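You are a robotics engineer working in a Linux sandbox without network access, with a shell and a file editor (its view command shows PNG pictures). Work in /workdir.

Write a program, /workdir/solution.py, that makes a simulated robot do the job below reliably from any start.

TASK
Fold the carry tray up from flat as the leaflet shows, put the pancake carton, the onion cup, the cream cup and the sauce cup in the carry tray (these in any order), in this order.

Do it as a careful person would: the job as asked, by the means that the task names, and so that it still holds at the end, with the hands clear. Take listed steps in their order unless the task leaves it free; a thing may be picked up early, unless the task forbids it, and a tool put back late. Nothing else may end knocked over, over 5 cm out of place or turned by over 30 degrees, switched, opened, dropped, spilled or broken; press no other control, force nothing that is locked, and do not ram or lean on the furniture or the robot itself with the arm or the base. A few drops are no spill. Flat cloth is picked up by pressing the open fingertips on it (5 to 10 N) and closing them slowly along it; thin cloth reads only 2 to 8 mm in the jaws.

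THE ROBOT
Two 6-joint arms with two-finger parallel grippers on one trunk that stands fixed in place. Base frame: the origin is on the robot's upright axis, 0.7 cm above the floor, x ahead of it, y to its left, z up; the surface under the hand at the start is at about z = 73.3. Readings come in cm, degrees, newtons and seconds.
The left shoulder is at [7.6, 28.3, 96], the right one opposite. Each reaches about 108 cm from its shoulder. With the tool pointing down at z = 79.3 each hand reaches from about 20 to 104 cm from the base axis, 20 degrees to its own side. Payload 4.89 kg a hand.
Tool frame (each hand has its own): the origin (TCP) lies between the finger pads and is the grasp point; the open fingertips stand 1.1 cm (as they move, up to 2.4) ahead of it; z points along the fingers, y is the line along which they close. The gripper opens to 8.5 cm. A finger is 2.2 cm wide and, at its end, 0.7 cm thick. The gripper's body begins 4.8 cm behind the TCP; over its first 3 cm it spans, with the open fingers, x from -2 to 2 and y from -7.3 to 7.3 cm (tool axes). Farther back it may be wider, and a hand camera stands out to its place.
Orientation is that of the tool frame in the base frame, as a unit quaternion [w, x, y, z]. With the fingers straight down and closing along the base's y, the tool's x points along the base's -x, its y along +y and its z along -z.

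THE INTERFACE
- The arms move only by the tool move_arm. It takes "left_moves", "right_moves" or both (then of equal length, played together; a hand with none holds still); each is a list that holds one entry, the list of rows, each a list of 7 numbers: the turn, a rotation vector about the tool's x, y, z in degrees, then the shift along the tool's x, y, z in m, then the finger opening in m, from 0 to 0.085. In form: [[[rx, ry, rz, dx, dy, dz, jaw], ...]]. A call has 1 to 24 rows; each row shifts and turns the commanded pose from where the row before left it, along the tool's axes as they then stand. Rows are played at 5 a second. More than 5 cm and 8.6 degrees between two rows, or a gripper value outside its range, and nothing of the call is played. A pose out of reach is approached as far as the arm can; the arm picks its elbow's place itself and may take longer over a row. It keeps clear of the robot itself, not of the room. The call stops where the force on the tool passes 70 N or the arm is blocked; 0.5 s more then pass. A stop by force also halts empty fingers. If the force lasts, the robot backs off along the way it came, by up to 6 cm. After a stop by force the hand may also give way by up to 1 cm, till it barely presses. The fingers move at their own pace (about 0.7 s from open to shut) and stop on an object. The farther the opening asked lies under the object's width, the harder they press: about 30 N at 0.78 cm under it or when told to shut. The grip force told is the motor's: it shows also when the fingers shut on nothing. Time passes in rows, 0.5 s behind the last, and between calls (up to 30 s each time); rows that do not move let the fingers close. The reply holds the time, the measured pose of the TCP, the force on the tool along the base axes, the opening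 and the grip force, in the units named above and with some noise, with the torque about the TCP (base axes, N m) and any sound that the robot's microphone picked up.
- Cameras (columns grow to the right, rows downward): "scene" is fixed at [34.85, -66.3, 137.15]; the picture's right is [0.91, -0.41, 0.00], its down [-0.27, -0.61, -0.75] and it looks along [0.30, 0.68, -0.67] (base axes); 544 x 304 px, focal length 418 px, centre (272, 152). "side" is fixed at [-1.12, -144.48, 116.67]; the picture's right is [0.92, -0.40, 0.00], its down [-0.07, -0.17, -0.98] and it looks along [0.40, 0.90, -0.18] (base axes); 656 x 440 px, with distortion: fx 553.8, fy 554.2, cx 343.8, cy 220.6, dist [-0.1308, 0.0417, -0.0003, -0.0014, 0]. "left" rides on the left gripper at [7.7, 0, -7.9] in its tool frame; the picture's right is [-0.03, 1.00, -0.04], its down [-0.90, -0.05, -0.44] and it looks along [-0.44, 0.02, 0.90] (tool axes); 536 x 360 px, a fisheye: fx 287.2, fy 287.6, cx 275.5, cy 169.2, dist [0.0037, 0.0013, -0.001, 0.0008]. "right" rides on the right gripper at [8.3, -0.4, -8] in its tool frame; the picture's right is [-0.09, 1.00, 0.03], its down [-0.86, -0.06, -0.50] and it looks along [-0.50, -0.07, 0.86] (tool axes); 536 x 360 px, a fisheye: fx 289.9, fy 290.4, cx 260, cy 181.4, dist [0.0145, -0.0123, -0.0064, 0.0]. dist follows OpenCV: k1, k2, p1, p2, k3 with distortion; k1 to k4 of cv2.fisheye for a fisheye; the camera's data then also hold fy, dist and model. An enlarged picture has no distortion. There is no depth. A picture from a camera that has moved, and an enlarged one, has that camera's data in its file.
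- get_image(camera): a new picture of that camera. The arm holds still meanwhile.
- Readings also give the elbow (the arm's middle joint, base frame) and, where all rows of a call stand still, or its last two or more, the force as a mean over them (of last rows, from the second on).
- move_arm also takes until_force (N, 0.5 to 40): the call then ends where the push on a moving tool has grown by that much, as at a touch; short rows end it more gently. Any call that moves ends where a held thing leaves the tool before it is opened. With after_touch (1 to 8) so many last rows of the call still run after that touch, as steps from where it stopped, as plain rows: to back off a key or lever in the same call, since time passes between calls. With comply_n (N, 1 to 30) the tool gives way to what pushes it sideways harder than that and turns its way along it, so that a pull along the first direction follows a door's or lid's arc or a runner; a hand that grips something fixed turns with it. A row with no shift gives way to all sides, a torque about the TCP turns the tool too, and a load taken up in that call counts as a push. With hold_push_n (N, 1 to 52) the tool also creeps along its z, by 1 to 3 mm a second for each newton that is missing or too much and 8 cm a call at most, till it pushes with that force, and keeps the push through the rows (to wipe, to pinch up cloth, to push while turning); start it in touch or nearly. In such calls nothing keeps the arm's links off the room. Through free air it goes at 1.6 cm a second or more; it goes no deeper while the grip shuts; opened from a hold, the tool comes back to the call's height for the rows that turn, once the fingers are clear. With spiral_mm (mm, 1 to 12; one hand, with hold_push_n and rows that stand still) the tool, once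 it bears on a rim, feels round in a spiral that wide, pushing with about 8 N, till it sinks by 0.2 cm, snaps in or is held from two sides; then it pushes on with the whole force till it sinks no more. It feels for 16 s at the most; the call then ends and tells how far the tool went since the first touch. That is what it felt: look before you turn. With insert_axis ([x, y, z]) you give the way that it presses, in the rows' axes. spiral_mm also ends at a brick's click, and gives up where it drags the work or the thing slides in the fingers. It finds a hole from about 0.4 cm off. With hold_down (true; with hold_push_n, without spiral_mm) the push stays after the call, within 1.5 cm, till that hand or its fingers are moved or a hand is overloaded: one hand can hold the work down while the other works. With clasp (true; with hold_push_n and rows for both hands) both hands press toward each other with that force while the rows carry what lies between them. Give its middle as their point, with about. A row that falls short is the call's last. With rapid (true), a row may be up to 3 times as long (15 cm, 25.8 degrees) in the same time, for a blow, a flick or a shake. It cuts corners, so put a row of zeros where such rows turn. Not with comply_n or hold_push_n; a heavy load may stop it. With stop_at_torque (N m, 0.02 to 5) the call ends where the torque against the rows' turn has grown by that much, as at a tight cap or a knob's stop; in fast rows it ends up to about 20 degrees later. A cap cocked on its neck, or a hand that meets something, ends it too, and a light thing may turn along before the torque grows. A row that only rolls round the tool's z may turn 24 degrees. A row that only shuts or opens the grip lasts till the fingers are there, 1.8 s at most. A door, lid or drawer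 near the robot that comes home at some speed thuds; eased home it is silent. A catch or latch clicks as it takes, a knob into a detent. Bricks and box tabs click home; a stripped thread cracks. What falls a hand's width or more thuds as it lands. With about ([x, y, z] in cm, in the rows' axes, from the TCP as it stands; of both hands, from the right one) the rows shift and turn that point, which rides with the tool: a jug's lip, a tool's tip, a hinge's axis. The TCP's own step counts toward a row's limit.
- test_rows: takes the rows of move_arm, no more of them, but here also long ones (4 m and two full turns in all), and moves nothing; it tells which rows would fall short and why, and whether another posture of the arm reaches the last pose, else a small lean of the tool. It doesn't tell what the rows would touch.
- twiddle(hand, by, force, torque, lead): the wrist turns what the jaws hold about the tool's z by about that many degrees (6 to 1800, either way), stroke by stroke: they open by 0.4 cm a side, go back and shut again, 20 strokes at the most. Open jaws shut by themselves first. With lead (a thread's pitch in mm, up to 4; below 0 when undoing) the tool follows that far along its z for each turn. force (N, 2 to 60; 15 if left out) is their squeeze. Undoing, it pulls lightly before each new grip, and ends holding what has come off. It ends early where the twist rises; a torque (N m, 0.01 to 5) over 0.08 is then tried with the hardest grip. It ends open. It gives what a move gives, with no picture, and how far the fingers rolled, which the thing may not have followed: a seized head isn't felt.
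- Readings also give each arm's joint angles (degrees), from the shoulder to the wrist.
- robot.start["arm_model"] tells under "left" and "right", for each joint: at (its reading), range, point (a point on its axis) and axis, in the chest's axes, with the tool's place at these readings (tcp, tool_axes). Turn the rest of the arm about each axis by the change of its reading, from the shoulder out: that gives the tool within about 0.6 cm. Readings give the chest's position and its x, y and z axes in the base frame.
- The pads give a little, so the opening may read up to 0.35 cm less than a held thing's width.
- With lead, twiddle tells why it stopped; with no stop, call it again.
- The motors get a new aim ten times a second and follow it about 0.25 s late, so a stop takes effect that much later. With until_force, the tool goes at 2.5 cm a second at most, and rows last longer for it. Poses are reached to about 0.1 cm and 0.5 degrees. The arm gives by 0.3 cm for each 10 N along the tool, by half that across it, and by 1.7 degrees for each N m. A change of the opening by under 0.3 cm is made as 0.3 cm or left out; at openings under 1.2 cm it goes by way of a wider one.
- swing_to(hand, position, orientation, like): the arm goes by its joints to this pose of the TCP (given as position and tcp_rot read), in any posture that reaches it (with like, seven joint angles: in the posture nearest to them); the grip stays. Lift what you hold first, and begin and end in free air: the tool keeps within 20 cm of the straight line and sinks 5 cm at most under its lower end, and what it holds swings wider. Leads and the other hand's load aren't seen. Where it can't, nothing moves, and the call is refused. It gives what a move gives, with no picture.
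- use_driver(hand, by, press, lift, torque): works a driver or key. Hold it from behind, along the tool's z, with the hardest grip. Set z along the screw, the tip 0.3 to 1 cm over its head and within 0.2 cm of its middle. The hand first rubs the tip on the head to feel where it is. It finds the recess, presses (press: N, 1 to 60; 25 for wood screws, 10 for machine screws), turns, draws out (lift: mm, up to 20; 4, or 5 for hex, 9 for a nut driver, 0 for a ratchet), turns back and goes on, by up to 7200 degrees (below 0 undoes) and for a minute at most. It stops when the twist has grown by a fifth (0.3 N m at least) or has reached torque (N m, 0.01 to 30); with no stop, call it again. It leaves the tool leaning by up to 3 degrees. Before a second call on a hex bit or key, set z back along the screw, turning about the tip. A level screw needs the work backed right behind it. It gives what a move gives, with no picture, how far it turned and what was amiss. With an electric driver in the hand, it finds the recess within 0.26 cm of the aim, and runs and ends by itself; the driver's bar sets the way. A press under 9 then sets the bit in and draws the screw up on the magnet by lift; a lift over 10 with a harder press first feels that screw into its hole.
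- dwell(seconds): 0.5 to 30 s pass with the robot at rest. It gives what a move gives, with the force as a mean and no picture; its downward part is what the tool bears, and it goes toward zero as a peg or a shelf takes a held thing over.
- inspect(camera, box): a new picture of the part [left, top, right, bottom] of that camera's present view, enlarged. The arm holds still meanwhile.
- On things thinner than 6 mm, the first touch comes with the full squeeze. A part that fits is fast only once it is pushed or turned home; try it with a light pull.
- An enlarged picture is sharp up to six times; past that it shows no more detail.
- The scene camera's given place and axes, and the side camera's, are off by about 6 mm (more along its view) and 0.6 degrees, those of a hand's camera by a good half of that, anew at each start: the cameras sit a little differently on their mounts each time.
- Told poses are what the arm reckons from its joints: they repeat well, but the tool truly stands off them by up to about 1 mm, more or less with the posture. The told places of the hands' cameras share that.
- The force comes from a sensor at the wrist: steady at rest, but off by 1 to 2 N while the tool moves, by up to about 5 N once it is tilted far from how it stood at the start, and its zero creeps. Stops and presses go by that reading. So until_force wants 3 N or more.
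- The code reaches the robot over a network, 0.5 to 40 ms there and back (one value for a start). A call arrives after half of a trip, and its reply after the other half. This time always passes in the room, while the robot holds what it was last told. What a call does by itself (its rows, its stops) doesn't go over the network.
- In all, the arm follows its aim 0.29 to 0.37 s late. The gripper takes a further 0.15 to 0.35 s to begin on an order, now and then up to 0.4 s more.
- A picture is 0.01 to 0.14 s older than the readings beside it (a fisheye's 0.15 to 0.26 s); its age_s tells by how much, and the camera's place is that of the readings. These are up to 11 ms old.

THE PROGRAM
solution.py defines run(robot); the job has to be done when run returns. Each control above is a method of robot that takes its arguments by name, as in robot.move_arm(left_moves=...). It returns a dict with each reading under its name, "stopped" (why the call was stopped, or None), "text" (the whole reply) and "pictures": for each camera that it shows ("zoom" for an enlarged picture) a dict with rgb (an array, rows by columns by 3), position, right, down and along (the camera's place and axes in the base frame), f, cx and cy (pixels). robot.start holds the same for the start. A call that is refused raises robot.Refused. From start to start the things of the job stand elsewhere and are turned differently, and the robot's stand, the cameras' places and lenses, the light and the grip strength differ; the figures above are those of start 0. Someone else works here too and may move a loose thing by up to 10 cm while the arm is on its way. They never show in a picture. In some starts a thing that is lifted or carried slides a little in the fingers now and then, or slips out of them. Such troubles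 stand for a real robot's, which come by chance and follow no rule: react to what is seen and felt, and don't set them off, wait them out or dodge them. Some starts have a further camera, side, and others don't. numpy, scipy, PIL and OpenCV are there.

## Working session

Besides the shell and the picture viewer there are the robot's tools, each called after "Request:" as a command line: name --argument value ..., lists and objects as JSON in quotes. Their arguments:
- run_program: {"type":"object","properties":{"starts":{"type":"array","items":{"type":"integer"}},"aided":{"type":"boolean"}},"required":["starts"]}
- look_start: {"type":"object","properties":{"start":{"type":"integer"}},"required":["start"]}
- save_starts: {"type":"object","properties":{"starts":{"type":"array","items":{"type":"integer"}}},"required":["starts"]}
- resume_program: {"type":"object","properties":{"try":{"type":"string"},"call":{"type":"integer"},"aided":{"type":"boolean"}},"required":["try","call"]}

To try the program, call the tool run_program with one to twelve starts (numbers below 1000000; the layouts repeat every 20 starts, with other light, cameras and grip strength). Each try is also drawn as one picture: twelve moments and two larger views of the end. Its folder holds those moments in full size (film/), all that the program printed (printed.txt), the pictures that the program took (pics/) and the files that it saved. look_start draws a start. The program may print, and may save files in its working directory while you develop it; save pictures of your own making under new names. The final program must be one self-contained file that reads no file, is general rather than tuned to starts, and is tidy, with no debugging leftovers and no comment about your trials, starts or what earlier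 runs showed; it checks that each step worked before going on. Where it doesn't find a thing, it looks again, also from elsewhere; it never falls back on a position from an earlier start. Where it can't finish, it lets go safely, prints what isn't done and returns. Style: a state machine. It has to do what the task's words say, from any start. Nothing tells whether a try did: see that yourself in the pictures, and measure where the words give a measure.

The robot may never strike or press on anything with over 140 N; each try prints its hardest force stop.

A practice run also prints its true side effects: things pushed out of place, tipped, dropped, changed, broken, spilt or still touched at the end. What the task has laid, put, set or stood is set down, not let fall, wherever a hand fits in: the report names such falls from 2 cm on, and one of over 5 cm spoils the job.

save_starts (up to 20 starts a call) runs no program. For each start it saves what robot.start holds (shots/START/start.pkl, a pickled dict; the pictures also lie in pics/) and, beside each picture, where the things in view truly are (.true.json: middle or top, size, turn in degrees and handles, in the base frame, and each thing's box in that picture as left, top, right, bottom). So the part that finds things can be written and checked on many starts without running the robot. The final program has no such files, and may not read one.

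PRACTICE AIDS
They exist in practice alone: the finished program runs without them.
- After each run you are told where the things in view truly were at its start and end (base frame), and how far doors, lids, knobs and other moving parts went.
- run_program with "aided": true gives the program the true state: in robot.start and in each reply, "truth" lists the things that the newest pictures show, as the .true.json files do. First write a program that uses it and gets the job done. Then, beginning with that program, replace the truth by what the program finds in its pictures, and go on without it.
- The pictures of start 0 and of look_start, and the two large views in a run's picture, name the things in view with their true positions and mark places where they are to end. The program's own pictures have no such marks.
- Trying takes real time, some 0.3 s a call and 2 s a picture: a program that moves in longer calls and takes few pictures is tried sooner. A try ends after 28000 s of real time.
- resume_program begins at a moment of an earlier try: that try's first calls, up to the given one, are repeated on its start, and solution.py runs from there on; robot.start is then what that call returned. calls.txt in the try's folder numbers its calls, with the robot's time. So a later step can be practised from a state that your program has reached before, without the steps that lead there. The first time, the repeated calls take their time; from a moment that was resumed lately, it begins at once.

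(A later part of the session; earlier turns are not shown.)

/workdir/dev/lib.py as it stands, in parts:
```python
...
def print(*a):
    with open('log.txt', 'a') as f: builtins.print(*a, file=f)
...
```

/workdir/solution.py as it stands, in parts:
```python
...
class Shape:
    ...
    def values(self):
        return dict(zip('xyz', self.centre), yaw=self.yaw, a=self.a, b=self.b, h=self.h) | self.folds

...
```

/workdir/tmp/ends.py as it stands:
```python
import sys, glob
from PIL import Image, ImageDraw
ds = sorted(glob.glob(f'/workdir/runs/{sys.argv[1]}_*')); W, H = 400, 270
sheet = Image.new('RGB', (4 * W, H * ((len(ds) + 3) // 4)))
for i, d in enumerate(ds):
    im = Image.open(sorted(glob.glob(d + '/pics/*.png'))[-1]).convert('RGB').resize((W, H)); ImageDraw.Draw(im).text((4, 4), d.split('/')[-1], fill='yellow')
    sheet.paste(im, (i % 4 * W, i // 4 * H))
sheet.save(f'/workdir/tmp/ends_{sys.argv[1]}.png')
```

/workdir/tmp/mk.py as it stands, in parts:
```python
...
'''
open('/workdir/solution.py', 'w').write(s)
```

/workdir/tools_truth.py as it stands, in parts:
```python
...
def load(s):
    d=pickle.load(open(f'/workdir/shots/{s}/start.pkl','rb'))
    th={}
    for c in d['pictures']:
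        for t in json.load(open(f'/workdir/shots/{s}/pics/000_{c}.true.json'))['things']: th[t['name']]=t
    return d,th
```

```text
start 211: the program ran to its end; ended at 777 s after 314 calls; force stops 0; side effects: none; picture: runs/050_start211/film.png
truly, at the start (base frame, cm): carry tray middle [66.3, -2.6, 74.1], turned -43.0 degrees; pancake carton middle [59.1, 29.6, 75.9], turned 158.0 degrees; carry tray inside top [66.6, -2.3, 74.2], turned -43.0 degrees; onion cup middle [69.0, 29.3, 75.5], turned -58.0 degrees; cream cup middle [64.2, -29.4, 75.5], turned -129.0 degrees; sauce cup middle [80.6, -29.8, 75.5], turned -76.0 degrees; carry tray left back ear middle [63.4, 13.4, 74.1], turned to 0.0 degrees (shut 90.0, open 0.0); carry tray front wall middle [59.5, -9.9, 74.1], turned to 0.0 degrees (shut 90.0, open 0.0); carry tray right front ear middle [69.2, -18.6, 74.1], turned to 0.0 degrees (shut 90.0, open 0.0); carry tray left inner wall middle [52.7, 10.0, 74.1], turned to 0.0 degrees (shut 90.0, open 0.0); carry tray left front ear middle [50.1, -1.1, 74.1], turned to 0.0 degrees (shut 90.0, open 0.0); carry tray left wall top middle [54.8, 8.0, 74.1], turned to 0.0 degrees (shut 90.0, open 0.0); carry tray left outer wall middle [57.0, 6.0, 74.1], turned to 0.0 degrees (shut 90.0, open 0.0); carry tray right outer wall middle [75.6, -11.2, 74.1], turned to 0.0 degrees (shut 90.0, open 0.0); carry tray back wall middle [73.1, 4.8, 74.1], turned to 0.0 degrees (shut 90.0, open 0.0); carry tray right wall top middle [77.8, -13.2, 74.1], turned to 0.0 degrees (shut 90.0, open 0.0)
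truly, at the end (base frame, cm): carry tray middle [66.1, -2.7, 74.1], turned -44.0 degrees; pancake carton middle [66.5, -6.5, 76.2], turned 137.0 degrees; carry tray inside top [66.4, -2.4, 74.2], turned -44.0 degrees; onion cup middle [60.8, -1.0, 75.8], turned -95.0 degrees; cream cup middle [66.3, 2.5, 75.8], turned -136.0 degrees; sauce cup middle [71.4, -2.5, 75.8], turned -83.0 degrees; carry tray left wall top middle [59.1, 4.1, 79.3], turned to 93.4 degrees (shut 90.0, open 0.0); carry tray right wall top middle [73.1, -9.4, 79.3], turned to 93.5 degrees (shut 90.0, open 0.0); carry tray left outer wall middle [58.9, 4.3, 76.7], turned to 89.5 degrees (shut 90.0, open 0.0); carry tray right outer wall middle [73.4, -9.6, 76.7], turned to 89.5 degrees (shut 90.0, open 0.0); carry tray left front ear middle [56.3, 1.1, 76.6], turned to 89.6 degrees (shut 90.0, open 0.0); carry tray left inner wall middle [59.4, 3.8, 76.7], turned to 85.9 degrees (shut 90.0, open 0.0); carry tray right front ear middle [70.3, -12.3, 76.6], turned to 89.6 degrees (shut 90.0, open 0.0); carry tray right inner wall middle [72.9, -9.1, 76.7], turned to 85.8 degrees (shut 90.0, open 0.0); carry tray left back ear middle [62.0, 7.0, 76.6], turned to 89.6 degrees (shut 90.0, open 0.0); carry tray right back ear middle [76.0, -6.4, 76.6], turned to 89.6 degrees (shut 90.0, open 0.0)
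truly, parts that move: carry tray left back ear turns from 90 (shut) to 0 (open) degrees: 0 at the start, -27.9 to 144.9 on the way, 89.6 at the end; carry tray front wall turns from 90 (shut) to 0 (open) degrees: 0 at the start, 0 to 144.7 on the way, 89.3 at the end; carry tray right front ear turns from 90 (shut) to 0 (open) degrees: 0 at the start, -23.7 to 141.6 on the way, 89.6 at the end; carry tray left inner wall turns from 90 (shut) to 0 (open) degrees: 0 at the start, 0 to 131.7 on the way, 85.9 at the end; carry tray left front ear turns from 90 (shut) to 0 (open) degrees: 0 at the start, -23.7 to 143.9 on the way, 89.6 at the end; carry tray left wall top turns from 90 (shut) to 0 (open) degrees: 0 at the start, 0 to 95.1 on the way, 93.4 at the end; carry tray left outer wall turns from 90 (shut) to 0 (open) degrees: 0 at the start, 0 to 90.5 on the way, 89.5 at the end; carry tray right outer wall turns from 90 (shut) to 0 (open) degrees: 0 at the start, 0 to 90.7 on the way, 89.5 at the end

start 212: the program ran to its end; ended at 746 s after 319 calls; force stops 0; side effects: none; picture: runs/050_start212/film.png
truly, at the start (base frame, cm): carry tray middle [50.1, 13.6, 73.9], turned -90.0 degrees; pancake carton middle [43.5, 41.6, 75.8], turned 140.0 degrees; carry tray inside top [50.4, 13.6, 74.0], turned -90.0 degrees; onion cup middle [57.9, 49.1, 75.5], turned -68.0 degrees; cream cup middle [58.2, -21.1, 75.5], turned -75.0 degrees; sauce cup middle [72.5, -10.8, 75.5], turned -82.0 degrees; carry tray right inner wall middle [50.1, -3.6, 73.9], turned to 0.0 degrees (shut 90.0, open 0.0); carry tray right wall top middle [50.1, -0.8, 73.9], turned to 0.0 degrees (shut 90.0, open 0.0); carry tray right back ear middle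 [59.3, 2.0, 73.9], turned to 0.0 degrees (shut 90.0, open 0.0); carry tray left inner wall middle [50.1, 30.7, 73.9], turned to 0.0 degrees (shut 90.0, open 0.0); carry tray right outer wall middle [50.1, 2.1, 73.9], turned to 0.0 degrees (shut 90.0, open 0.0); carry tray left wall top middle [50.1, 27.9, 73.9], turned to 0.0 degrees (shut 90.0, open 0.0); carry tray left back ear middle [59.2, 25.2, 73.9], turned to 0.0 degrees (shut 90.0, open 0.0); carry tray right front ear middle [41.0, 1.9, 73.9], turned to 0.0 degrees (shut 90.0, open 0.0); leaflet middle [86.8, 29.6, 87.0], turned -81.0 degrees; carry tray left outer wall middle [50.1, 25.0, 73.9], turned to 0.0 degrees (shut 90.0, open 0.0)
truly, at the end (base frame, cm): carry tray middle [49.7, 13.3, 73.9], turned -90.0 degrees; pancake carton middle [47.9, 10.7, 76.1], turned 91.0 degrees; carry tray inside top [50.0, 13.3, 74.0], turned -90.0 degrees; onion cup middle [47.7, 18.3, 75.8], turned -128.0 degrees; cream cup middle [53.1, 16.8, 75.8], turned -104.0 degrees; sauce cup middle [53.2, 9.8, 75.8], turned -115.0 degrees; carry tray right wall top middle [49.7, 4.7, 78.9], turned to 93.5 degrees (shut 90.0, open 0.0); carry tray left wall top middle [49.7, 21.9, 78.9], turned to 93.3 degrees (shut 90.0, open 0.0); carry tray right outer wall middle [49.7, 4.3, 76.4], turned to 89.4 degrees (shut 90.0, open 0.0); carry tray left outer wall middle [49.7, 22.2, 76.4], turned to 89.4 degrees (shut 90.0, open 0.0); carry tray right front ear middle [46.0, 4.7, 76.3], turned to 89.6 degrees (shut 90.0, open 0.0); carry tray left front ear middle [45.9, 21.9, 76.3], turned to 89.6 degrees (shut 90.0, open 0.0); carry tray right inner wall middle [49.7, 5.0, 76.4], turned to 85.7 degrees (shut 90.0, open 0.0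); carry tray left inner wall middle [49.7, 21.5, 76.4], turned to 85.8 degrees (shut 90.0, open 0.0); carry tray right back ear middle [53.5, 4.7, 76.3], turned to 89.6 degrees (shut 90.0, open 0.0); carry tray left back ear middle [53.4, 21.9, 76.3], turned to 89.6 degrees (shut 90.0, open 0.0)
truly, parts that move: carry tray right inner wall turns from 90 (shut) to 0 (open) degrees: 0 at the start, 0 to 140 on the way, 85.7 at the end; carry tray right wall top turns from 90 (shut) to 0 (open) degrees: 0 at the start, 0 to 95.2 on the way, 93.5 at the end; carry tray right back ear turns from 90 (shut) to 0 (open) degrees: 0 at the start, -27.9 to 143.5 on the way, 89.6 at the end; carry tray left inner wall turns from 90 (shut) to 0 (open) degrees: 0 at the start, 0 to 130.6 on the way, 85.8 at the end; carry tray right outer wall turns from 90 (shut) to 0 (open) degrees: 0 at the start, 0 to 90.6 on the way, 89.4 at the end; carry tray left wall top turns from 90 (shut) to 0 (open) degrees: 0 at the start, 0 to 95.3 on the way, 93.3 at the end; carry tray left back ear turns from 90 (shut) to 0 (open) degrees: 0 at the start, -27.9 to 144.4 on the way, 89.6 at the end; carry tray right front ear turns from 90 (shut) to 0 (open) degrees: 0 at the start, -23.4 to 142.8 on the way, 89.6 at the end

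start 214: the program ran to its end; ended at 728 s after 300 calls; force stops 0; side effects: none; picture: runs/050_start214/film.png
truly, at the start (base frame, cm): carry tray middle [65.6, 3.4, 74.3], turned -84.0 degrees; pancake carton middle [49.9, 36.2, 76.0], turned -79.0 degrees; carry tray inside top [65.9, 3.4, 74.4], turned -84.0 degrees; onion cup middle [66.9, 37.4, 75.9], turned -71.0 degrees; cream cup middle [64.6, -25.7, 75.9], turned -60.0 degrees; sauce cup middle [73.1, -27.7, 75.9], turned -96.0 degrees; carry tray right inner wall middle [67.5, -14.9, 74.3], turned to 0.0 degrees (shut 90.0, open 0.0); carry tray right wall top middle [67.2, -12.0, 74.3], turned to 0.0 degrees (shut 90.0, open 0.0); carry tray right outer wall middle [66.9, -9.1, 74.3], turned to 0.0 degrees (shut 90.0, open 0.0); carry tray right front ear middle [57.6, -10.2, 74.3], turned to 0.0 degrees (shut 90.0, open 0.0); carry tray right back ear middle [76.3, -8.2, 74.3], turned to 0.0 degrees (shut 90.0, open 0.0); carry tray left front ear middle [54.9, 14.9, 74.3], turned to 0.0 degrees (shut 90.0, open 0.0); carry tray left inner wall middle [63.6, 21.7, 74.3], turned to 0.0 degrees (shut 90.0, open 0.0); carry tray left wall top middle [63.9, 18.8, 74.3], turned to 0.0 degrees (shut 90.0, open 0.0); carry tray left outer wall middle [64.2, 15.8, 74.3], turned to 0.0 degrees (shut 90.0, open 0.0); carry tray front wall middle [56.1, 2.3, 74.3], turned to 0.0 degrees (shut 90.0, open 0.0)
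truly, at the end (base frame, cm): carry tray middle [65.0, 3.8, 74.3], turned -88.0 degrees; pancake carton middle [62.9, 1.1, 76.3], turned -88.0 degrees; carry tray inside top [65.3, 3.8, 74.4], turned -88.0 degrees; onion cup middle [62.7, 8.5, 76.2], turned -130.0 degrees; cream cup middle [68.4, 7.6, 76.2], turned -89.0 degrees; sauce cup middle [69.0, 0.6, 76.2], turned -124.0 degrees; carry tray right wall top middle [65.3, -5.7, 79.5], turned to 93.4 degrees (shut 90.0, open 0.0); carry tray left wall top middle [64.6, 13.4, 79.5], turned to 93.4 degrees (shut 90.0, open 0.0); carry tray right outer wall middle [65.4, -6.1, 76.9], turned to 89.5 degrees (shut 90.0, open 0.0); carry tray left outer wall middle [64.6, 13.7, 76.9], turned to 89.5 degrees (shut 90.0, open 0.0); carry tray right front ear middle [61.5, -5.9, 76.8], turned to 89.6 degrees (shut 90.0, open 0.0); carry tray left front ear middle [60.8, 13.2, 76.8], turned to 89.6 degrees (shut 90.0, open 0.0); carry tray right inner wall middle [65.3, -5.4, 76.9], turned to 85.8 degrees (shut 90.0, open 0.0); carry tray left inner wall middle [64.6, 13.0, 76.9], turned to 85.8 degrees (shut 90.0, open 0.0); carry tray right back ear middle [69.2, -5.6, 76.8], turned to 89.6 degrees (shut 90.0, open 0.0); carry tray left back ear middle [68.4, 13.5, 76.8], turned to 89.6 degrees (shut 90.0, open 0.0)
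truly, parts that move: carry tray right inner wall turns from 90 (shut) to 0 (open) degrees: 0 at the start, 0 to 139.2 on the way, 85.8 at the end; carry tray right wall top turns from 90 (shut) to 0 (open) degrees: 0 at the start, 0 to 95.3 on the way, 93.4 at the end; carry tray right outer wall turns from 90 (shut) to 0 (open) degrees: 0 at the start, 0 to 90.6 on the way, 89.5 at the end; carry tray right front ear turns from 90 (shut) to 0 (open) degrees: 0 at the start, -24.7 to 142 on the way, 89.6 at the end; carry tray right back ear turns from 90 (shut) to 0 (open) degrees: 0 at the start, -25.3 to 145.1 on the way, 89.6 at the end; carry tray left front ear turns from 90 (shut) to 0 (open) degrees: 0 at the start, -25 to 142.9 on the way, 89.6 at the end; carry tray left inner wall turns from 90 (shut) to 0 (open) degrees: 0 at the start, 0 to 132.8 on the way, 85.8 at the end; carry tray left wall top turns from 90 (shut) to 0 (open) degrees: 0 at the start, 0 to 95.3 on the way, 93.4 at the end

start 216: the program ran to its end; ended at 756 s after 318 calls; force stops 0; side effects: none; picture: runs/050_start216/film.png
truly, at the start (base frame, cm): carry tray middle [63.7, -4.4, 73.3], turned -72.0 degrees; pancake carton middle [57.1, 26.5, 75.2], turned 35.0 degrees; carry tray inside top [64.1, -4.3, 73.4], turned -72.0 degrees; onion cup middle [72.9, 21.0, 74.8], turned -89.0 degrees; cream cup middle [48.9, -41.1, 74.8], turned -117.0 degrees; sauce cup middle [64.7, -37.8, 74.8], turned -89.0 degrees; carry tray left inner wall middle [57.8, 13.3, 73.3], turned to 0.0 degrees (shut 90.0, open 0.0); carry tray left wall top middle [58.7, 10.6, 73.3], turned to 0.0 degrees (shut 90.0, open 0.0); carry tray left outer wall middle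 [59.7, 7.7, 73.3], turned to 0.0 degrees (shut 90.0, open 0.0); carry tray left front ear middle [50.0, 4.9, 73.3], turned to 0.0 degrees (shut 90.0, open 0.0); carry tray right front ear middle [58.4, -20.2, 73.3], turned to 0.0 degrees (shut 90.0, open 0.0); carry tray left back ear middle [69.1, 11.3, 73.3], turned to 0.0 degrees (shut 90.0, open 0.0); carry tray right inner wall middle [69.7, -22.2, 73.3], turned to 0.0 degrees (shut 90.0, open 0.0); carry tray right wall top middle [68.7, -19.4, 73.3], turned to 0.0 degrees (shut 90.0, open 0.0); carry tray right outer wall middle [67.8, -16.6, 73.3], turned to 0.0 degrees (shut 90.0, open 0.0); carry tray front wall middle [54.1, -7.7, 73.3], turned to 0.0 degrees (shut 90.0, open 0.0)
truly, at the end (base frame, cm): carry tray middle [63.4, -4.4, 73.3], turned -73.0 degrees; pancake carton middle [61.8, -7.9, 75.5], turned -73.0 degrees; carry tray inside top [63.8, -4.2, 73.4], turned -73.0 degrees; onion cup middle [59.5, -0.4, 75.1], turned -140.0 degrees; cream cup middle [65.7, 0.1, 75.1], turned -139.0 degrees; sauce cup middle [67.9, -6.9, 75.1], turned -111.0 degrees; carry tray right wall top middle [66.2, -13.8, 78.5], turned to 93.5 degrees (shut 90.0, open 0.0); carry tray left wall top middle [60.5, 5.1, 78.5], turned to 93.4 degrees (shut 90.0, open 0.0); carry tray right outer wall middle [66.3, -14.2, 75.9], turned to 89.5 degrees (shut 90.0, open 0.0); carry tray left outer wall middle [60.5, 5.4, 75.9], turned to 89.5 degrees (shut 90.0, open 0.0); carry tray right front ear middle [62.2, -15.0, 75.8], turned to 89.6 degrees (shut 90.0, open 0.0); carry tray left front ear middle [56.5, 3.9, 75.8], turned to 89.6 degrees (shut 90.0, open 0.0); carry tray right inner wall middle [66.1, -13.5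, 75.9], turned to 85.8 degrees (shut 90.0, open 0.0); carry tray left inner wall middle [60.7, 4.7, 75.9], turned to 85.8 degrees (shut 90.0, open 0.0); carry tray right back ear middle [70.2, -12.6, 75.8], turned to 89.6 degrees (shut 90.0, open 0.0); carry tray left back ear middle [64.6, 6.3, 75.8], turned to 89.6 degrees (shut 90.0, open 0.0)
truly, parts that move: carry tray left inner wall turns from 90 (shut) to 0 (open) degrees: 0 at the start, 0 to 137.4 on the way, 85.8 at the end; carry tray left wall top turns from 90 (shut) to 0 (open) degrees: 0 at the start, -0.8 to 95.2 on the way, 93.4 at the end; carry tray left outer wall turns from 90 (shut) to 0 (open) degrees: 0 at the start, -0.1 to 90.5 on the way, 89.5 at the end; carry tray left front ear turns from 90 (shut) to 0 (open) degrees: 0 at the start, -27.6 to 142.6 on the way, 89.6 at the end; carry tray right front ear turns from 90 (shut) to 0 (open) degrees: 0 at the start, -27.6 to 141.1 on the way, 89.6 at the end; carry tray left back ear turns from 90 (shut) to 0 (open) degrees: 0 at the start, -27.9 to 144 on the way, 89.6 at the end; carry tray right inner wall turns from 90 (shut) to 0 (open) degrees: 0 at the start, 0 to 140.9 on the way, 85.8 at the end; carry tray right wall top turns from 90 (shut) to 0 (open) degrees: 0 at the start, 0 to 95.2 on the way, 93.5 at the end

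start 218: the program ran to its end; ended at 761 s after 316 calls; force stops 0; side effects: none; picture: runs/050_start218/film.png
truly, at the start (base frame, cm): carry tray middle [59.3, -17.9, 73.3], turned 88.0 degrees; pancake carton middle [61.9, 19.7, 75.0], turned 8.0 degrees; carry tray inside top [58.9, -17.9, 73.4], turned 88.0 degrees; onion cup middle [73.2, 16.2, 74.8], turned -126.0 degrees; cream cup middle [47.6, -43.5, 74.8], turned -108.0 degrees; sauce cup middle [58.2, -42.8, 74.8], turned -105.0 degrees; carry tray right inner wall middle [59.8, 0.2, 73.3], turned to 0.0 degrees (shut 90.0, open 0.0); carry tray right wall top middle [59.8, -2.6, 73.3], turned to 0.0 degrees (shut 90.0, open 0.0); carry tray right back ear middle [50.0, -4.9, 73.3], turned to 0.0 degrees (shut 90.0, open 0.0); carry tray right outer wall middle [59.7, -5.5, 73.3], turned to 0.0 degrees (shut 90.0, open 0.0); carry tray left inner wall middle [58.8, -36.0, 73.3], turned to 0.0 degrees (shut 90.0, open 0.0); carry tray left wall top middle [58.9, -33.2, 73.3], turned to 0.0 degrees (shut 90.0, open 0.0); carry tray right front ear middle [69.4, -5.5, 73.3], turned to 0.0 degrees (shut 90.0, open 0.0); carry tray left outer wall middle [58.9, -30.3, 73.3], turned to 0.0 degrees (shut 90.0, open 0.0); carry tray left back ear middle [49.3, -30.3, 73.3], turned to 0.0 degrees (shut 90.0, open 0.0); carry tray left front ear middle [68.6, -30.9, 73.3], turned to 0.0 degrees (shut 90.0, open 0.0)
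truly, at the end (base frame, cm): carry tray middle [58.9, -17.7, 73.3], turned 89.0 degrees; pancake carton middle [56.7, -20.7, 75.3], turned -91.0 degrees; carry tray inside top [58.5, -17.7, 73.4], turned 89.0 degrees; onion cup middle [57.0, -12.4, 75.1], turned 174.0 degrees; cream cup middle [62.9, -14.0, 75.1], turned -138.0 degrees; sauce cup middle [62.8, -21.4, 75.1], turned -136.0 degrees; carry tray right wall top middle [59.0, -8.2, 78.4], turned to 93.6 degrees (shut 90.0, open 0.0); carry tray left wall top middle [58.8, -27.2, 78.4], turned to 93.3 degrees (shut 90.0, open 0.0); carry tray right outer wall middle [59.0, -7.8, 75.8], turned to 89.5 degrees (shut 90.0, open 0.0); carry tray left outer wall middle [58.8, -27.5, 75.8], turned to 89.5 degrees (shut 90.0, open 0.0); carry tray right back ear middle [55.0, -8.1, 75.7], turned to 89.6 degrees (shut 90.0, open 0.0); carry tray left back ear middle [54.8, -27.2, 75.7], turned to 89.6 degrees (shut 90.0, open 0.0); carry tray right inner wall middle [59.0, -8.5, 75.8], turned to 85.6 degrees (shut 90.0, open 0.0); carry tray left inner wall middle [58.8, -26.8, 75.8], turned to 85.9 degrees (shut 90.0, open 0.0); carry tray right front ear middle [63.0, -8.2, 75.7], turned to 89.6 degrees (shut 90.0, open 0.0); carry tray left front ear middle [62.9, -27.2, 75.7], turned to 89.6 degrees (shut 90.0, open 0.0)
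truly, parts that move: carry tray right inner wall turns from 90 (shut) to 0 (open) degrees: 0 at the start, 0 to 140.3 on the way, 85.6 at the end; carry tray right wall top turns from 90 (shut) to 0 (open) degrees: 0 at the start, 0 to 95.1 on the way, 93.6 at the end; carry tray right back ear turns from 90 (shut) to 0 (open) degrees: 0 at the start, -25.8 to 143.1 on the way, 89.6 at the end; carry tray right outer wall turns from 90 (shut) to 0 (open) degrees: 0 at the start, -0.1 to 90.6 on the way, 89.5 at the end; carry tray left inner wall turns from 90 (shut) to 0 (open) degrees: 0 at the start, 0 to 135.4 on the way, 85.9 at the end; carry tray left wall top turns from 90 (shut) to 0 (open) degrees: 0 at the start, 0 to 95.2 on the way, 93.3 at the end; carry tray right front ear turns from 90 (shut) to 0 (open) degrees: 0 at the start, -25 to 143.7 on the way, 89.6 at the end; carry tray left outer wall turns from 90 (shut) to 0 (open) degrees: 0 at the start, -0.1 to 90.6 on the way, 89.5 at the end

start 208: the program ran to its end; ended at 806 s after 336 calls; force stops 0; side effects: none; picture: runs/050_start208/film.png
truly, at the start (base frame, cm): carry tray middle [49.7, -3.2, 74.0], turned -120.0 degrees; pancake carton middle [48.4, 21.8, 75.9], turned -38.0 degrees; carry tray inside top [50.1, -3.4, 74.1], turned -120.0 degrees; onion cup middle [61.9, 23.0, 75.6], turned -100.0 degrees; cream cup middle [47.8, -43.0, 75.6], turned -71.0 degrees; sauce cup middle [58.2, -41.9, 75.6], turned -110.0 degrees; carry tray left outer wall middle [56.3, 7.9, 74.0], turned to 0.0 degrees (shut 90.0, open 0.0); carry tray left wall top middle [57.7, 10.5, 74.0], turned to 0.0 degrees (shut 90.0, open 0.0); carry tray left inner wall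 middle [59.2, 13.0, 74.0], turned to 0.0 degrees (shut 90.0, open 0.0); carry tray left front ear middle [47.9, 13.1, 74.0], turned to 0.0 degrees (shut 90.0, open 0.0); carry tray left back ear middle [64.9, 3.2, 74.0], turned to 0.0 degrees (shut 90.0, open 0.0); carry tray front wall middle [41.1, 1.8, 74.0], turned to 0.0 degrees (shut 90.0, open 0.0); carry tray back wall middle [58.3, -8.3, 74.0], turned to 0.0 degrees (shut 90.0, open 0.0); leaflet middle [80.3, -2.2, 87.1], turned -100.0 degrees; carry tray right outer wall middle [43.2, -14.4, 74.0], turned to 0.0 degrees (shut 90.0, open 0.0); carry tray right back ear middle [51.6, -19.6, 74.0], turned to 0.0 degrees (shut 90.0, open 0.0)
truly, at the end (base frame, cm): carry tray middle [49.6, -3.3, 74.0], turned -119.0 degrees; pancake carton middle [46.2, -4.6, 76.2], turned -119.0 degrees; carry tray inside top [49.9, -3.5, 74.1], turned -119.0 degrees; onion cup middle [49.9, 2.3, 75.9], turned -175.0 degrees; cream cup middle [54.6, -1.5, 75.9], turned -116.0 degrees; sauce cup middle [51.2, -8.2, 75.9], turned -154.0 degrees; carry tray right wall top middle [44.8, -12.1, 79.2], turned to 93.5 degrees (shut 90.0, open 0.0); carry tray left wall top middle [54.4, 5.4, 79.2], turned to 93.4 degrees (shut 90.0, open 0.0); carry tray right outer wall middle [44.7, -12.3, 76.6], turned to 89.5 degrees (shut 90.0, open 0.0); carry tray left outer wall middle [54.5, 5.7, 76.6], turned to 89.5 degrees (shut 90.0, open 0.0); carry tray right front ear middle [41.3, -10.1, 76.5], turned to 89.6 degrees (shut 90.0, open 0.0); carry tray right inner wall middle [45.0, -11.7, 76.6], turned to 85.7 degrees (shut 90.0, open 0.0); carry tray left front ear middle [50.8, 7.4, 76.5], turned to 89.6 degrees (shut 90.0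, open 0.0); carry tray left inner wall middle [54.2, 5.1, 76.6], turned to 85.8 degrees (shut 90.0, open 0.0); carry tray right back ear middle [48.4, -14.0, 76.5], turned to 89.6 degrees (shut 90.0, open 0.0); carry tray left back ear middle [57.9, 3.5, 76.5], turned to 89.6 degrees (shut 90.0, open 0.0)
truly, parts that move: carry tray left outer wall turns from 90 (shut) to 0 (open) degrees: 0 at the start, -0.1 to 90.6 on the way, 89.5 at the end; carry tray left wall top turns from 90 (shut) to 0 (open) degrees: 0 at the start, -0.1 to 95.2 on the way, 93.4 at the end; carry tray left inner wall turns from 90 (shut) to 0 (open) degrees: 0 at the start, 0 to 140.7 on the way, 85.8 at the end; carry tray left front ear turns from 90 (shut) to 0 (open) degrees: 0 at the start, -24 to 142.4 on the way, 89.6 at the end; carry tray left back ear turns from 90 (shut) to 0 (open) degrees: 0 at the start, -27.9 to 145.7 on the way, 89.6 at the end; carry tray front wall turns from 90 (shut) to 0 (open) degrees: 0 at the start, 0 to 144.7 on the way, 89.3 at the end; carry tray back wall turns from 90 (shut) to 0 (open) degrees: 0 at the start, 0 to 146.6 on the way, 89.3 at the end; carry tray right outer wall turns from 90 (shut) to 0 (open) degrees: 0 at the start, -0.1 to 90.5 on the way, 89.5 at the end

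start 215: the program ran to its end; ended at 720 s after 303 calls; force stops 0; side effects: none; picture: runs/050_start215/film.png
truly, at the start (base frame, cm): carry tray middle [59.0, -6.3, 74.0], turned -107.0 degrees; pancake carton middle [48.2, 26.0, 75.9], turned 160.0 degrees; carry tray inside top [59.5, -6.4, 74.1], turned -107.0 degrees; onion cup middle [70.1, 25.9, 75.5], turned -107.0 degrees; cream cup middle [45.5, -30.3, 75.5], turned -139.0 degrees; sauce cup middle [56.1, -33.3, 75.5], turned -101.0 degrees; carry tray right inner wall middle [54.0, -23.2, 74.0], turned to 0.0 degrees (shut 90.0, open 0.0); carry tray right wall top middle [54.8, -20.4, 74.0], turned to 0.0 degrees (shut 90.0, open 0.0); carry tray right back ear middle [65.6, -21.3, 74.0], turned to 0.0 degrees (shut 90.0, open 0.0); carry tray right outer wall middle [55.7, -17.6, 74.0], turned to 0.0 degrees (shut 90.0, open 0.0); carry tray right front ear middle [45.3, -15.3, 74.0], turned to 0.0 degrees (shut 90.0, open 0.0); carry tray left inner wall middle [64.1, 10.6, 74.0], turned to 0.0 degrees (shut 90.0, open 0.0); carry tray back wall middle [69.3, -9.4, 74.0], turned to 0.0 degrees (shut 90.0, open 0.0); carry tray left front ear middle [52.5, 8.7, 74.0], turned to 0.0 degrees (shut 90.0, open 0.0); carry tray left wall top middle [63.3, 7.8, 74.0], turned to 0.0 degrees (shut 90.0, open 0.0); carry tray left outer wall middle [62.4, 5.0, 74.0], turned to 0.0 degrees (shut 90.0, open 0.0)
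truly, at the end (base frame, cm): carry tray middle [58.8, -6.2, 74.0], turned -106.0 degrees; pancake carton middle [55.7, -8.1, 76.2], turned 74.0 degrees; carry tray inside top [59.2, -6.3, 74.1], turned -106.0 degrees; onion cup middle [57.6, -1.0, 75.8], turned -174.0 degrees; cream cup middle [63.1, -3.5, 75.8], turned -177.0 degrees; sauce cup middle [61.3, -10.6, 75.8], turned -140.0 degrees; carry tray right wall top middle [56.3, -14.8, 79.1], turned to 93.3 degrees (shut 90.0, open 0.0); carry tray left wall top middle [61.2, 2.4, 79.1], turned to 93.3 degrees (shut 90.0, open 0.0); carry tray right outer wall middle [56.2, -15.1, 76.6], turned to 89.5 degrees (shut 90.0, open 0.0); carry tray left outer wall middle [61.3, 2.7, 76.6], turned to 89.5 degrees (shut 90.0, open 0.0); carry tray right front ear middle [51.9, -13.5, 76.5], turned to 89.7 degrees (shut 90.0, open 0.0); carry tray right inner wall middle [56.4, -14.4, 76.6], turned to 85.9 degrees (shut 90.0, open 0.0); carry tray left front ear middle [56.8, 3.6, 76.5], turned to 89.7 degrees (shut 90.0, open 0.0); carry tray left inner wall middle [61.1, 2.0, 76.6], turned to 85.9 degrees (shut 90.0, open 0.0); carry tray right back ear middle [60.7, -16.0, 76.5], turned to 89.7 degrees (shut 90.0, open 0.0); carry tray left back ear middle [65.6, 1.1, 76.5], turned to 89.7 degrees (shut 90.0, open 0.0)
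truly, parts that move: carry tray right inner wall turns from 90 (shut) to 0 (open) degrees: 0 at the start, 0 to 132.3 on the way, 85.9 at the end; carry tray right wall top turns from 90 (shut) to 0 (open) degrees: 0 at the start, -0.4 to 95 on the way, 93.3 at the end; carry tray right back ear turns from 90 (shut) to 0 (open) degrees: 0 at the start, -28.1 to 144.1 on the way, 89.7 at the end; carry tray right outer wall turns from 90 (shut) to 0 (open) degrees: 0 at the start, 0 to 90.5 on the way, 89.5 at the end; carry tray right front ear turns from 90 (shut) to 0 (open) degrees: 0 at the start, -25.9 to 145.3 on the way, 89.7 at the end; carry tray left inner wall turns from 90 (shut) to 0 (open) degrees: 0 at the start, 0 to 140.7 on the way, 85.9 at the end; carry tray back wall turns from 90 (shut) to 0 (open) degrees: 0 at the start, 0 to 146.8 on the way, 89.3 at the end; carry tray left front ear turns from 90 (shut) to 0 (open) degrees: 0 at the start, -25.9 to 142.2 on the way, 89.7 at the end

start 209: the program ran to its end; ended at 735 s after 291 calls; force stops 0; side effects: none; picture: runs/050_start209/film.png
truly, at the start (base frame, cm): carry tray middle [54.8, -11.9, 74.3], turned -105.0 degrees; pancake carton middle [54.0, 19.1, 76.2], turned -153.0 degrees; carry tray inside top [55.2, -12.0, 74.4], turned -105.0 degrees; onion cup middle [64.7, 21.3, 75.7], turned -110.0 degrees; cream cup middle [40.9, -41.5, 75.7], turned -97.0 degrees; sauce cup middle [57.1, -42.5, 75.7], turned -120.0 degrees; carry tray left inner wall middle [59.4, 5.7, 74.3], turned to 0.0 degrees (shut 90.0, open 0.0); carry tray left wall top middle [58.7, 3.0, 74.3], turned to 0.0 degrees (shut 90.0, open 0.0); carry tray left front ear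 middle [48.5, 3.2, 74.3], turned to 0.0 degrees (shut 90.0, open 0.0); carry tray left outer wall middle [58.0, 0.2, 74.3], turned to 0.0 degrees (shut 90.0, open 0.0); carry tray right back ear middle [61.2, -27.1, 74.3], turned to 0.0 degrees (shut 90.0, open 0.0); carry tray left back ear middle [67.7, -1.8, 74.3], turned to 0.0 degrees (shut 90.0, open 0.0); carry tray right inner wall middle [50.3, -29.5, 74.3], turned to 0.0 degrees (shut 90.0, open 0.0); carry tray right wall top middle [51.0, -26.8, 74.3], turned to 0.0 degrees (shut 90.0, open 0.0); carry tray front wall middle [45.1, -9.4, 74.3], turned to 0.0 degrees (shut 90.0, open 0.0); carry tray right outer wall middle [51.7, -24.1, 74.3], turned to 0.0 degrees (shut 90.0, open 0.0)
truly, at the end (base frame, cm): carry tray middle [54.7, -11.8, 74.3], turned -102.0 degrees; pancake carton middle [51.9, -13.9, 76.5], turned 78.0 degrees; carry tray inside top [55.1, -11.9, 74.4], turned -102.0 degrees; onion cup middle [53.4, -6.5, 76.0], turned 169.0 degrees; cream cup middle [58.9, -9.1, 76.0], turned -133.0 degrees; sauce cup middle [57.8, -15.9, 76.0], turned -156.0 degrees; carry tray right wall top middle [52.6, -21.3, 79.3], turned to 93.9 degrees (shut 90.0, open 0.0); carry tray left wall top middle [56.8, -2.3, 79.3], turned to 93.4 degrees (shut 90.0, open 0.0); carry tray right outer wall middle [52.5, -21.7, 76.8], turned to 89.4 degrees (shut 90.0, open 0.0); carry tray left outer wall middle [56.8, -2.0, 76.8], turned to 89.4 degrees (shut 90.0, open 0.0); carry tray right front ear middle [48.5, -20.4, 76.7], turned to 89.6 degrees (shut 90.0, open 0.0); carry tray right inner wall middle [52.7, -21.0, 76.8], turned to 85.3 degrees (shut 90.0, open 0.0); carry tray left front ear middle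 [52.6, -1.5, 76.7], turned to 89.6 degrees (shut 90.0, open 0.0); carry tray left inner wall middle [56.7, -2.7, 76.8], turned to 85.7 degrees (shut 90.0, open 0.0); carry tray right back ear middle [56.7, -22.2, 76.7], turned to 89.6 degrees (shut 90.0, open 0.0); carry tray left back ear middle [60.9, -3.3, 76.7], turned to 89.6 degrees (shut 90.0, open 0.0)
truly, parts that move: carry tray left inner wall turns from 90 (shut) to 0 (open) degrees: 0 at the start, 0 to 141.3 on the way, 85.7 at the end; carry tray left wall top turns from 90 (shut) to 0 (open) degrees: 0 at the start, -0.5 to 95.2 on the way, 93.4 at the end; carry tray left front ear turns from 90 (shut) to 0 (open) degrees: 0 at the start, -27.2 to 142.1 on the way, 89.6 at the end; carry tray left outer wall turns from 90 (shut) to 0 (open) degrees: 0 at the start, 0 to 90.6 on the way, 89.4 at the end; carry tray right back ear turns from 90 (shut) to 0 (open) degrees: 0 at the start, -27.9 to 144.6 on the way, 89.6 at the end; carry tray left back ear turns from 90 (shut) to 0 (open) degrees: 0 at the start, -27.9 to 144.1 on the way, 89.6 at the end; carry tray right inner wall turns from 90 (shut) to 0 (open) degrees: 0 at the start, 0 to 133.8 on the way, 85.3 at the end; carry tray right wall top turns from 90 (shut) to 0 (open) degrees: 0 at the start, 0 to 95.2 on the way, 93.9 at the end

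start 202: the program ran to its end; ended at 775 s after 309 calls; force stops 0; side effects: none; picture: runs/050_start202/film.png
truly, at the start (base frame, cm): carry tray middle [66.2, 5.0, 73.3], turned -69.0 degrees; pancake carton middle [66.1, 35.5, 75.2], turned -136.0 degrees; carry tray inside top [66.6, 5.1, 73.5], turned -69.0 degrees; onion cup middle [76.8, 32.5, 74.9], turned -49.0 degrees; cream cup middle [65.4, -30.4, 74.9], turned -93.0 degrees; sauce cup middle [73.9, -28.8, 74.9], turned -96.0 degrees; carry tray left inner wall middle [59.4, 22.8, 73.3], turned to 0.0 degrees (shut 90.0, open 0.0); carry tray left wall top middle [60.4, 20.1, 73.3], turned to 0.0 degrees (shut 90.0, open 0.0); carry tray left outer wall middle [61.5, 17.4, 73.3], turned to 0.0 degrees (shut 90.0, open 0.0); carry tray left back ear middle [70.6, 21.3, 73.3], turned to 0.0 degrees (shut 90.0, open 0.0); carry tray left front ear middle [52.0, 14.2, 73.3], turned to 0.0 degrees (shut 90.0, open 0.0); carry tray right front ear middle [61.8, -11.4, 73.3], turned to 0.0 degrees (shut 90.0, open 0.0); carry tray front wall middle [56.8, 1.4, 73.3], turned to 0.0 degrees (shut 90.0, open 0.0); carry tray right inner wall middle [73.0, -12.9, 73.3], turned to 0.0 degrees (shut 90.0, open 0.0); carry tray right wall top middle [72.0, -10.2, 73.3], turned to 0.0 degrees (shut 90.0, open 0.0); carry tray right outer wall middle [70.9, -7.5, 73.3], turned to 0.0 degrees (shut 90.0, open 0.0)
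truly, at the end (base frame, cm): carry tray middle [66.0, 5.1, 73.3], turned -69.0 degrees; pancake carton middle [64.7, 1.7, 75.5], turned 110.0 degrees; carry tray inside top [66.4, 5.2, 73.5], turned -69.0 degrees; onion cup middle [62.1, 8.9, 75.2], turned -99.0 degrees; cream cup middle [68.1, 9.5, 75.2], turned -113.0 degrees; sauce cup middle [70.4, 2.8, 75.2], turned -116.0 degrees; carry tray left wall top middle [62.3, 14.8, 78.5], turned to 93.4 degrees (shut 90.0, open 0.0); carry tray right wall top middle [69.6, -4.7, 78.5], turned to 93.5 degrees (shut 90.0, open 0.0); carry tray left outer wall middle [62.2, 15.1, 75.9], turned to 89.5 degrees (shut 90.0, open 0.0); carry tray right outer wall middle [69.7, -5.0, 75.9], turned to 89.5 degrees (shut 90.0, open 0.0); carry tray left front ear middle [58.4, 13.3, 75.8], turned to 89.6 degrees (shut 90.0, open 0.0); carry tray right front ear middle [65.7, -6.2, 75.8], turned to 89.6 degrees (shut 90.0, open 0.0); carry tray left inner wall middle [62.5, 14.4, 75.9], turned to 85.8 degrees (shut 90.0, open 0.0); carry tray right inner wall middle [69.5, -4.3, 75.9], turned to 85.7 degrees (shut 90.0, open 0.0); carry tray left back ear middle [66.2, 16.3, 75.8], turned to 89.6 degrees (shut 90.0, open 0.0); carry tray right back ear middle [73.5, -3.2, 75.8], turned to 89.6 degrees (shut 90.0, open 0.0)
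truly, parts that move: carry tray left inner wall turns from 90 (shut) to 0 (open) degrees: 0 at the start, 0 to 132.4 on the way, 85.8 at the end; carry tray left wall top turns from 90 (shut) to 0 (open) degrees: 0 at the start, 0 to 95.2 on the way, 93.4 at the end; carry tray left outer wall turns from 90 (shut) to 0 (open) degrees: 0 at the start, 0 to 90.6 on the way, 89.5 at the end; carry tray left back ear turns from 90 (shut) to 0 (open) degrees: 0 at the start, -25.5 to 143.3 on the way, 89.6 at the end; carry tray left front ear turns from 90 (shut) to 0 (open) degrees: 0 at the start, -26.9 to 143.2 on the way, 89.6 at the end; carry tray right front ear turns from 90 (shut) to 0 (open) degrees: 0 at the start, -26.9 to 142 on the way, 89.6 at the end; carry tray front wall turns from 90 (shut) to 0 (open) degrees: 0 at the start, 0 to 145.7 on the way, 89.2 at the end; carry tray right inner wall turns from 90 (shut) to 0 (open) degrees: 0 at the start, 0 to 139.3 on the way, 85.7 at the end
```

```bash
cd /workdir && python3 tmp/ends.py 050 && cmp solution.py runs/050_start203/solution.py && echo same && cat runs/050_*/printed.txt | wc -c && grep -n -i -E "open\(|truth|pickle|#DEV|debug|trial|layout|print" solution.py; python3 - <<'EOF'
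import ast, re, glob, json
src = open('/workdir/solution.py').read(); tree = ast.parse(src)
names = [n.name for n in ast.walk(tree) if isinstance(n, (ast.FunctionDef, ast.ClassDef))] + [(a.asname or a.name) for n in ast.walk(tree) if isinstance(n, (ast.Import, ast.ImportFrom)) for a in n.names]
print('used once:', [n for n in set(names) if len(re.findall(r'\b' + n + r'\b', src, re.I)) < 2], 'longest line', max(map(len, src.splitlines())))
from PIL import Image, ImageDraw
sheet = Image.new('RGB', (1600, 960)); k = 0
for s in range(20):
    best = None
    for f in glob.glob(f'/workdir/shots/{s}/**/*.true.json', recursive=True):
        t = json.load(open(f)); t = t if isinstance(t, list) else next(v for v in t.values() if isinstance(v, list))
        for x in t:
            if x.get('name') == 'leaflet' and 'box' in x and 'side' not in f:
                l, tp, r, b = x['box']; area = (r - l) * (b - tp) * (3 if 'scene' in f else 1)
                if not best or area > best[0]: best = area, f.replace('.true.json', '.png'), x['box']
    if best:
        im = Image.open(best[1]).convert('RGB').crop(best[2]).resize((320, 240), Image.LANCZOS); ImageDraw.Draw(im).text((3, 3), str(s), fill='yellow'); sheet.paste(im, (k % 5 * 320, k // 5 * 240)); k += 1
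sheet.save('/workdir/tmp/leaflets.png'); print(k)
EOF
```

```text
same
0
1081:                print(f'{state.name}: {problem}')
1085:                    print('Not done:', self.undone())
used once: [] longest line 124
1
```

View /workdir/tmp/ends_050.png

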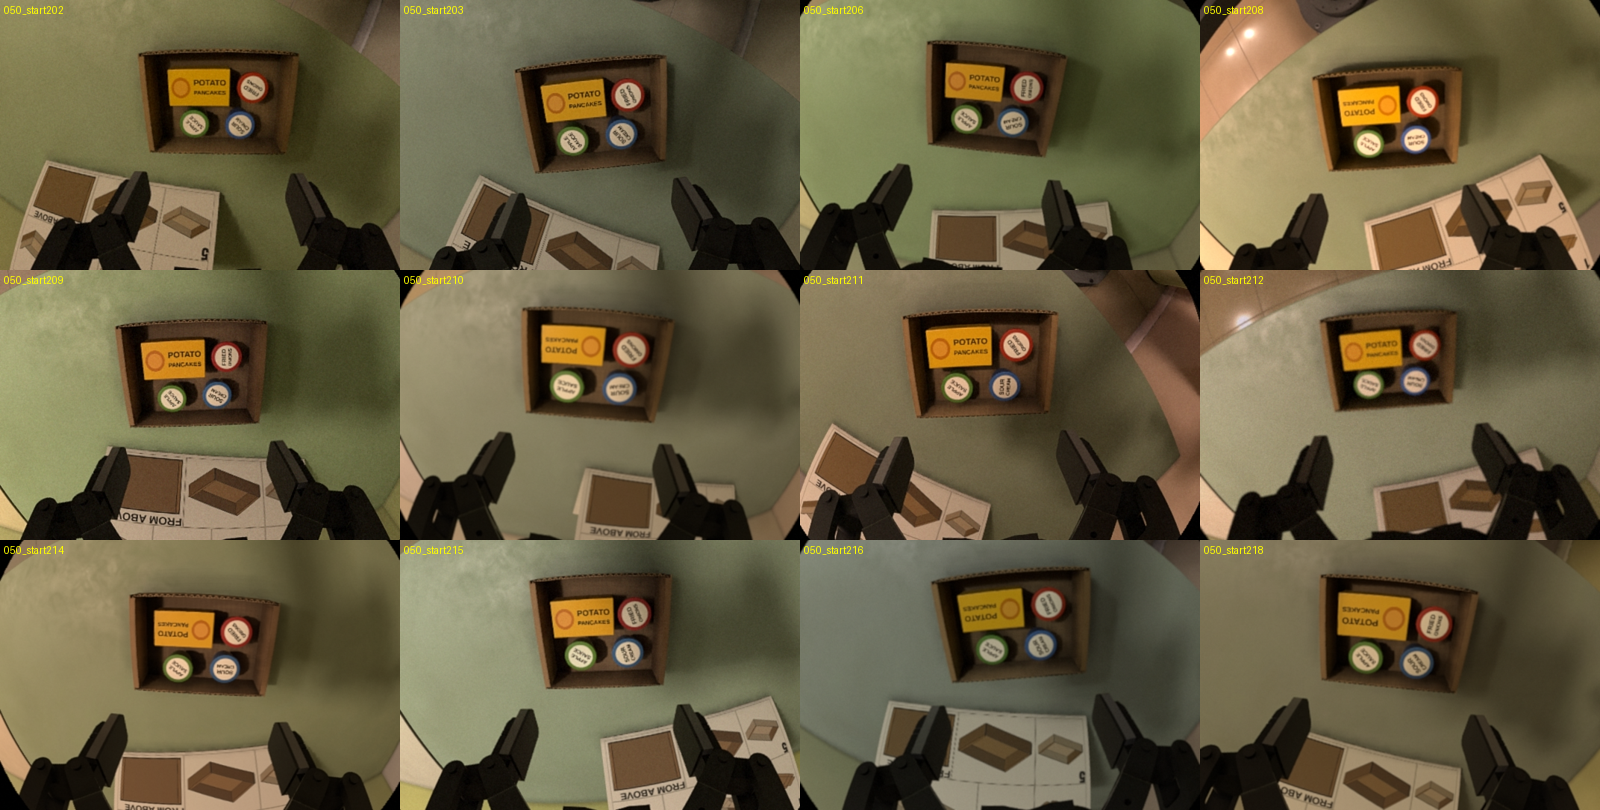

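View /workdir/tmp/leaflets.png

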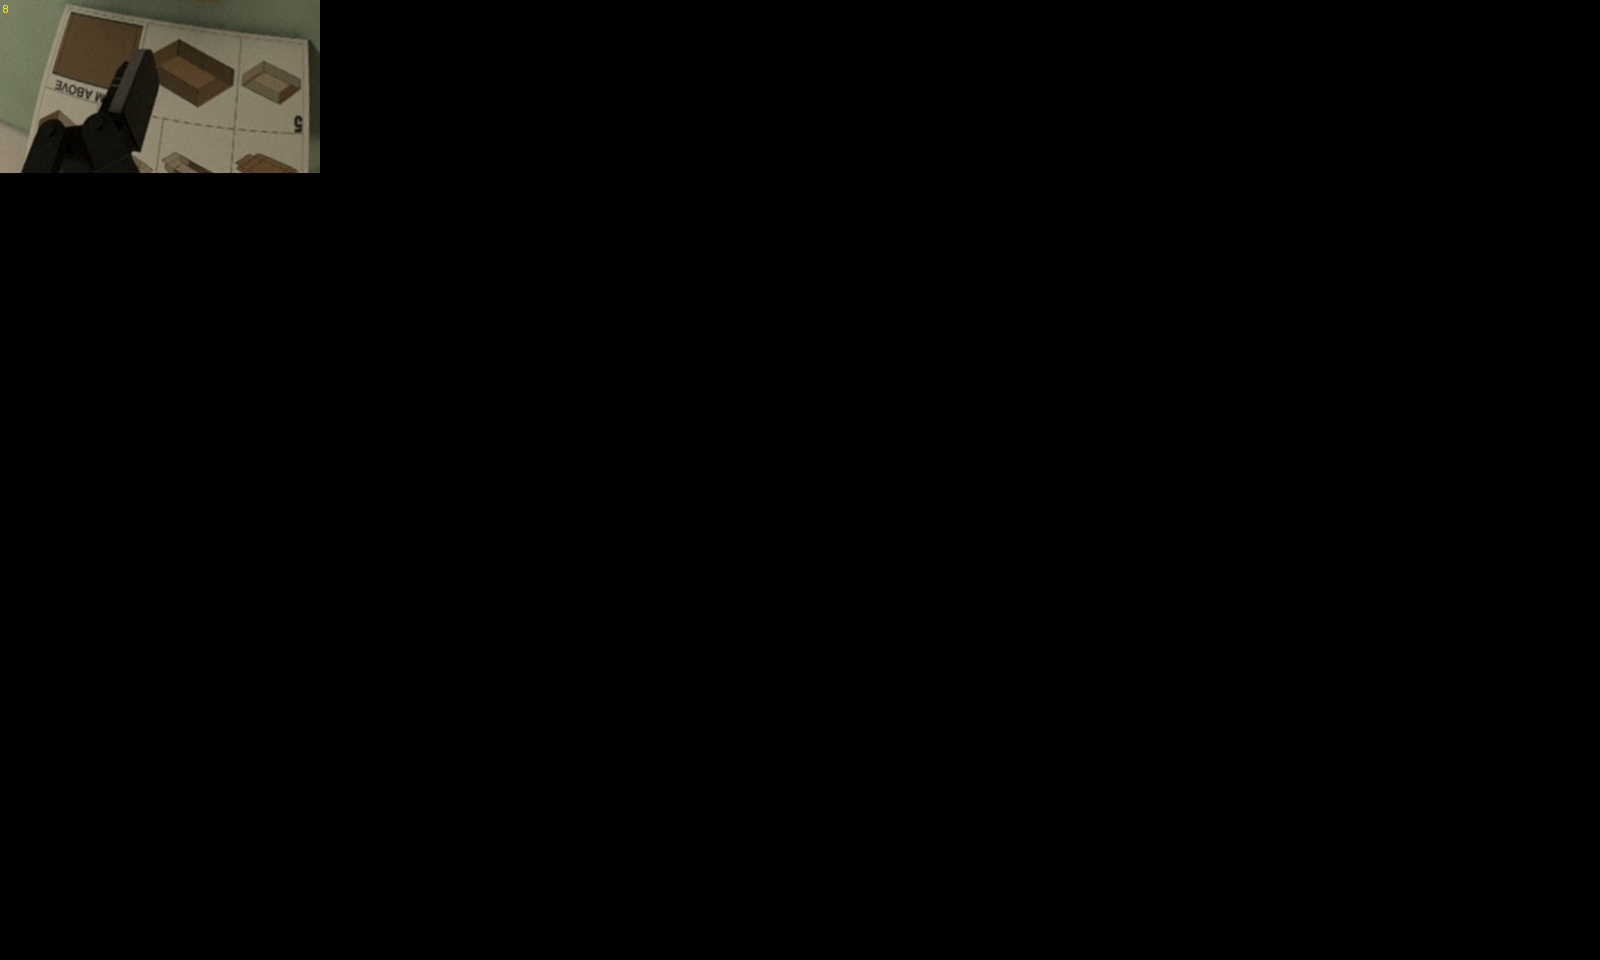

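```bash
cd /workdir && python3 - <<'EOF'
import glob, json
from PIL import Image, ImageDraw
import numpy as np, cv2
ds = {int(d.split('start')[1]) % 20: d for d in sorted(glob.glob('runs/043_*') + glob.glob('runs/050_*'))}
print(Image.open(sorted(glob.glob(ds[0] + '/film/*'))[-1]).size, sorted(glob.glob('runs/00[1-3]*/pics/*zoom*.png'))[:8])
sheet = Image.new('RGB', (1920, 1350))
for k, d in ds.items():
    im = Image.open(sorted(glob.glob(d + '/film/*'))[0]).convert('RGB').resize((480, 270), Image.LANCZOS).point(lambda v: min(255, int(v * 1.4))); ImageDraw.Draw(im).text((3, 3), str(k), fill='yellow'); sheet.paste(im, (k % 4 * 480, k // 4 * 270))
sheet.save('tmp/leaflets2.png')
EOF
```

```text
(640, 400) ['runs/002_start14/pics/001_zoom.png', 'runs/002_start14/pics/002_zoom.png', 'runs/002_start14/pics/003_zoom.png', 'runs/002_start14/pics/004_zoom.png', 'runs/002_start14/pics/005_zoom.png', 'runs/002_start14/pics/006_zoom.png', 'runs/003_start6/pics/014_zoom.png', 'runs/003_start6/pics/015_zoom.png']
```

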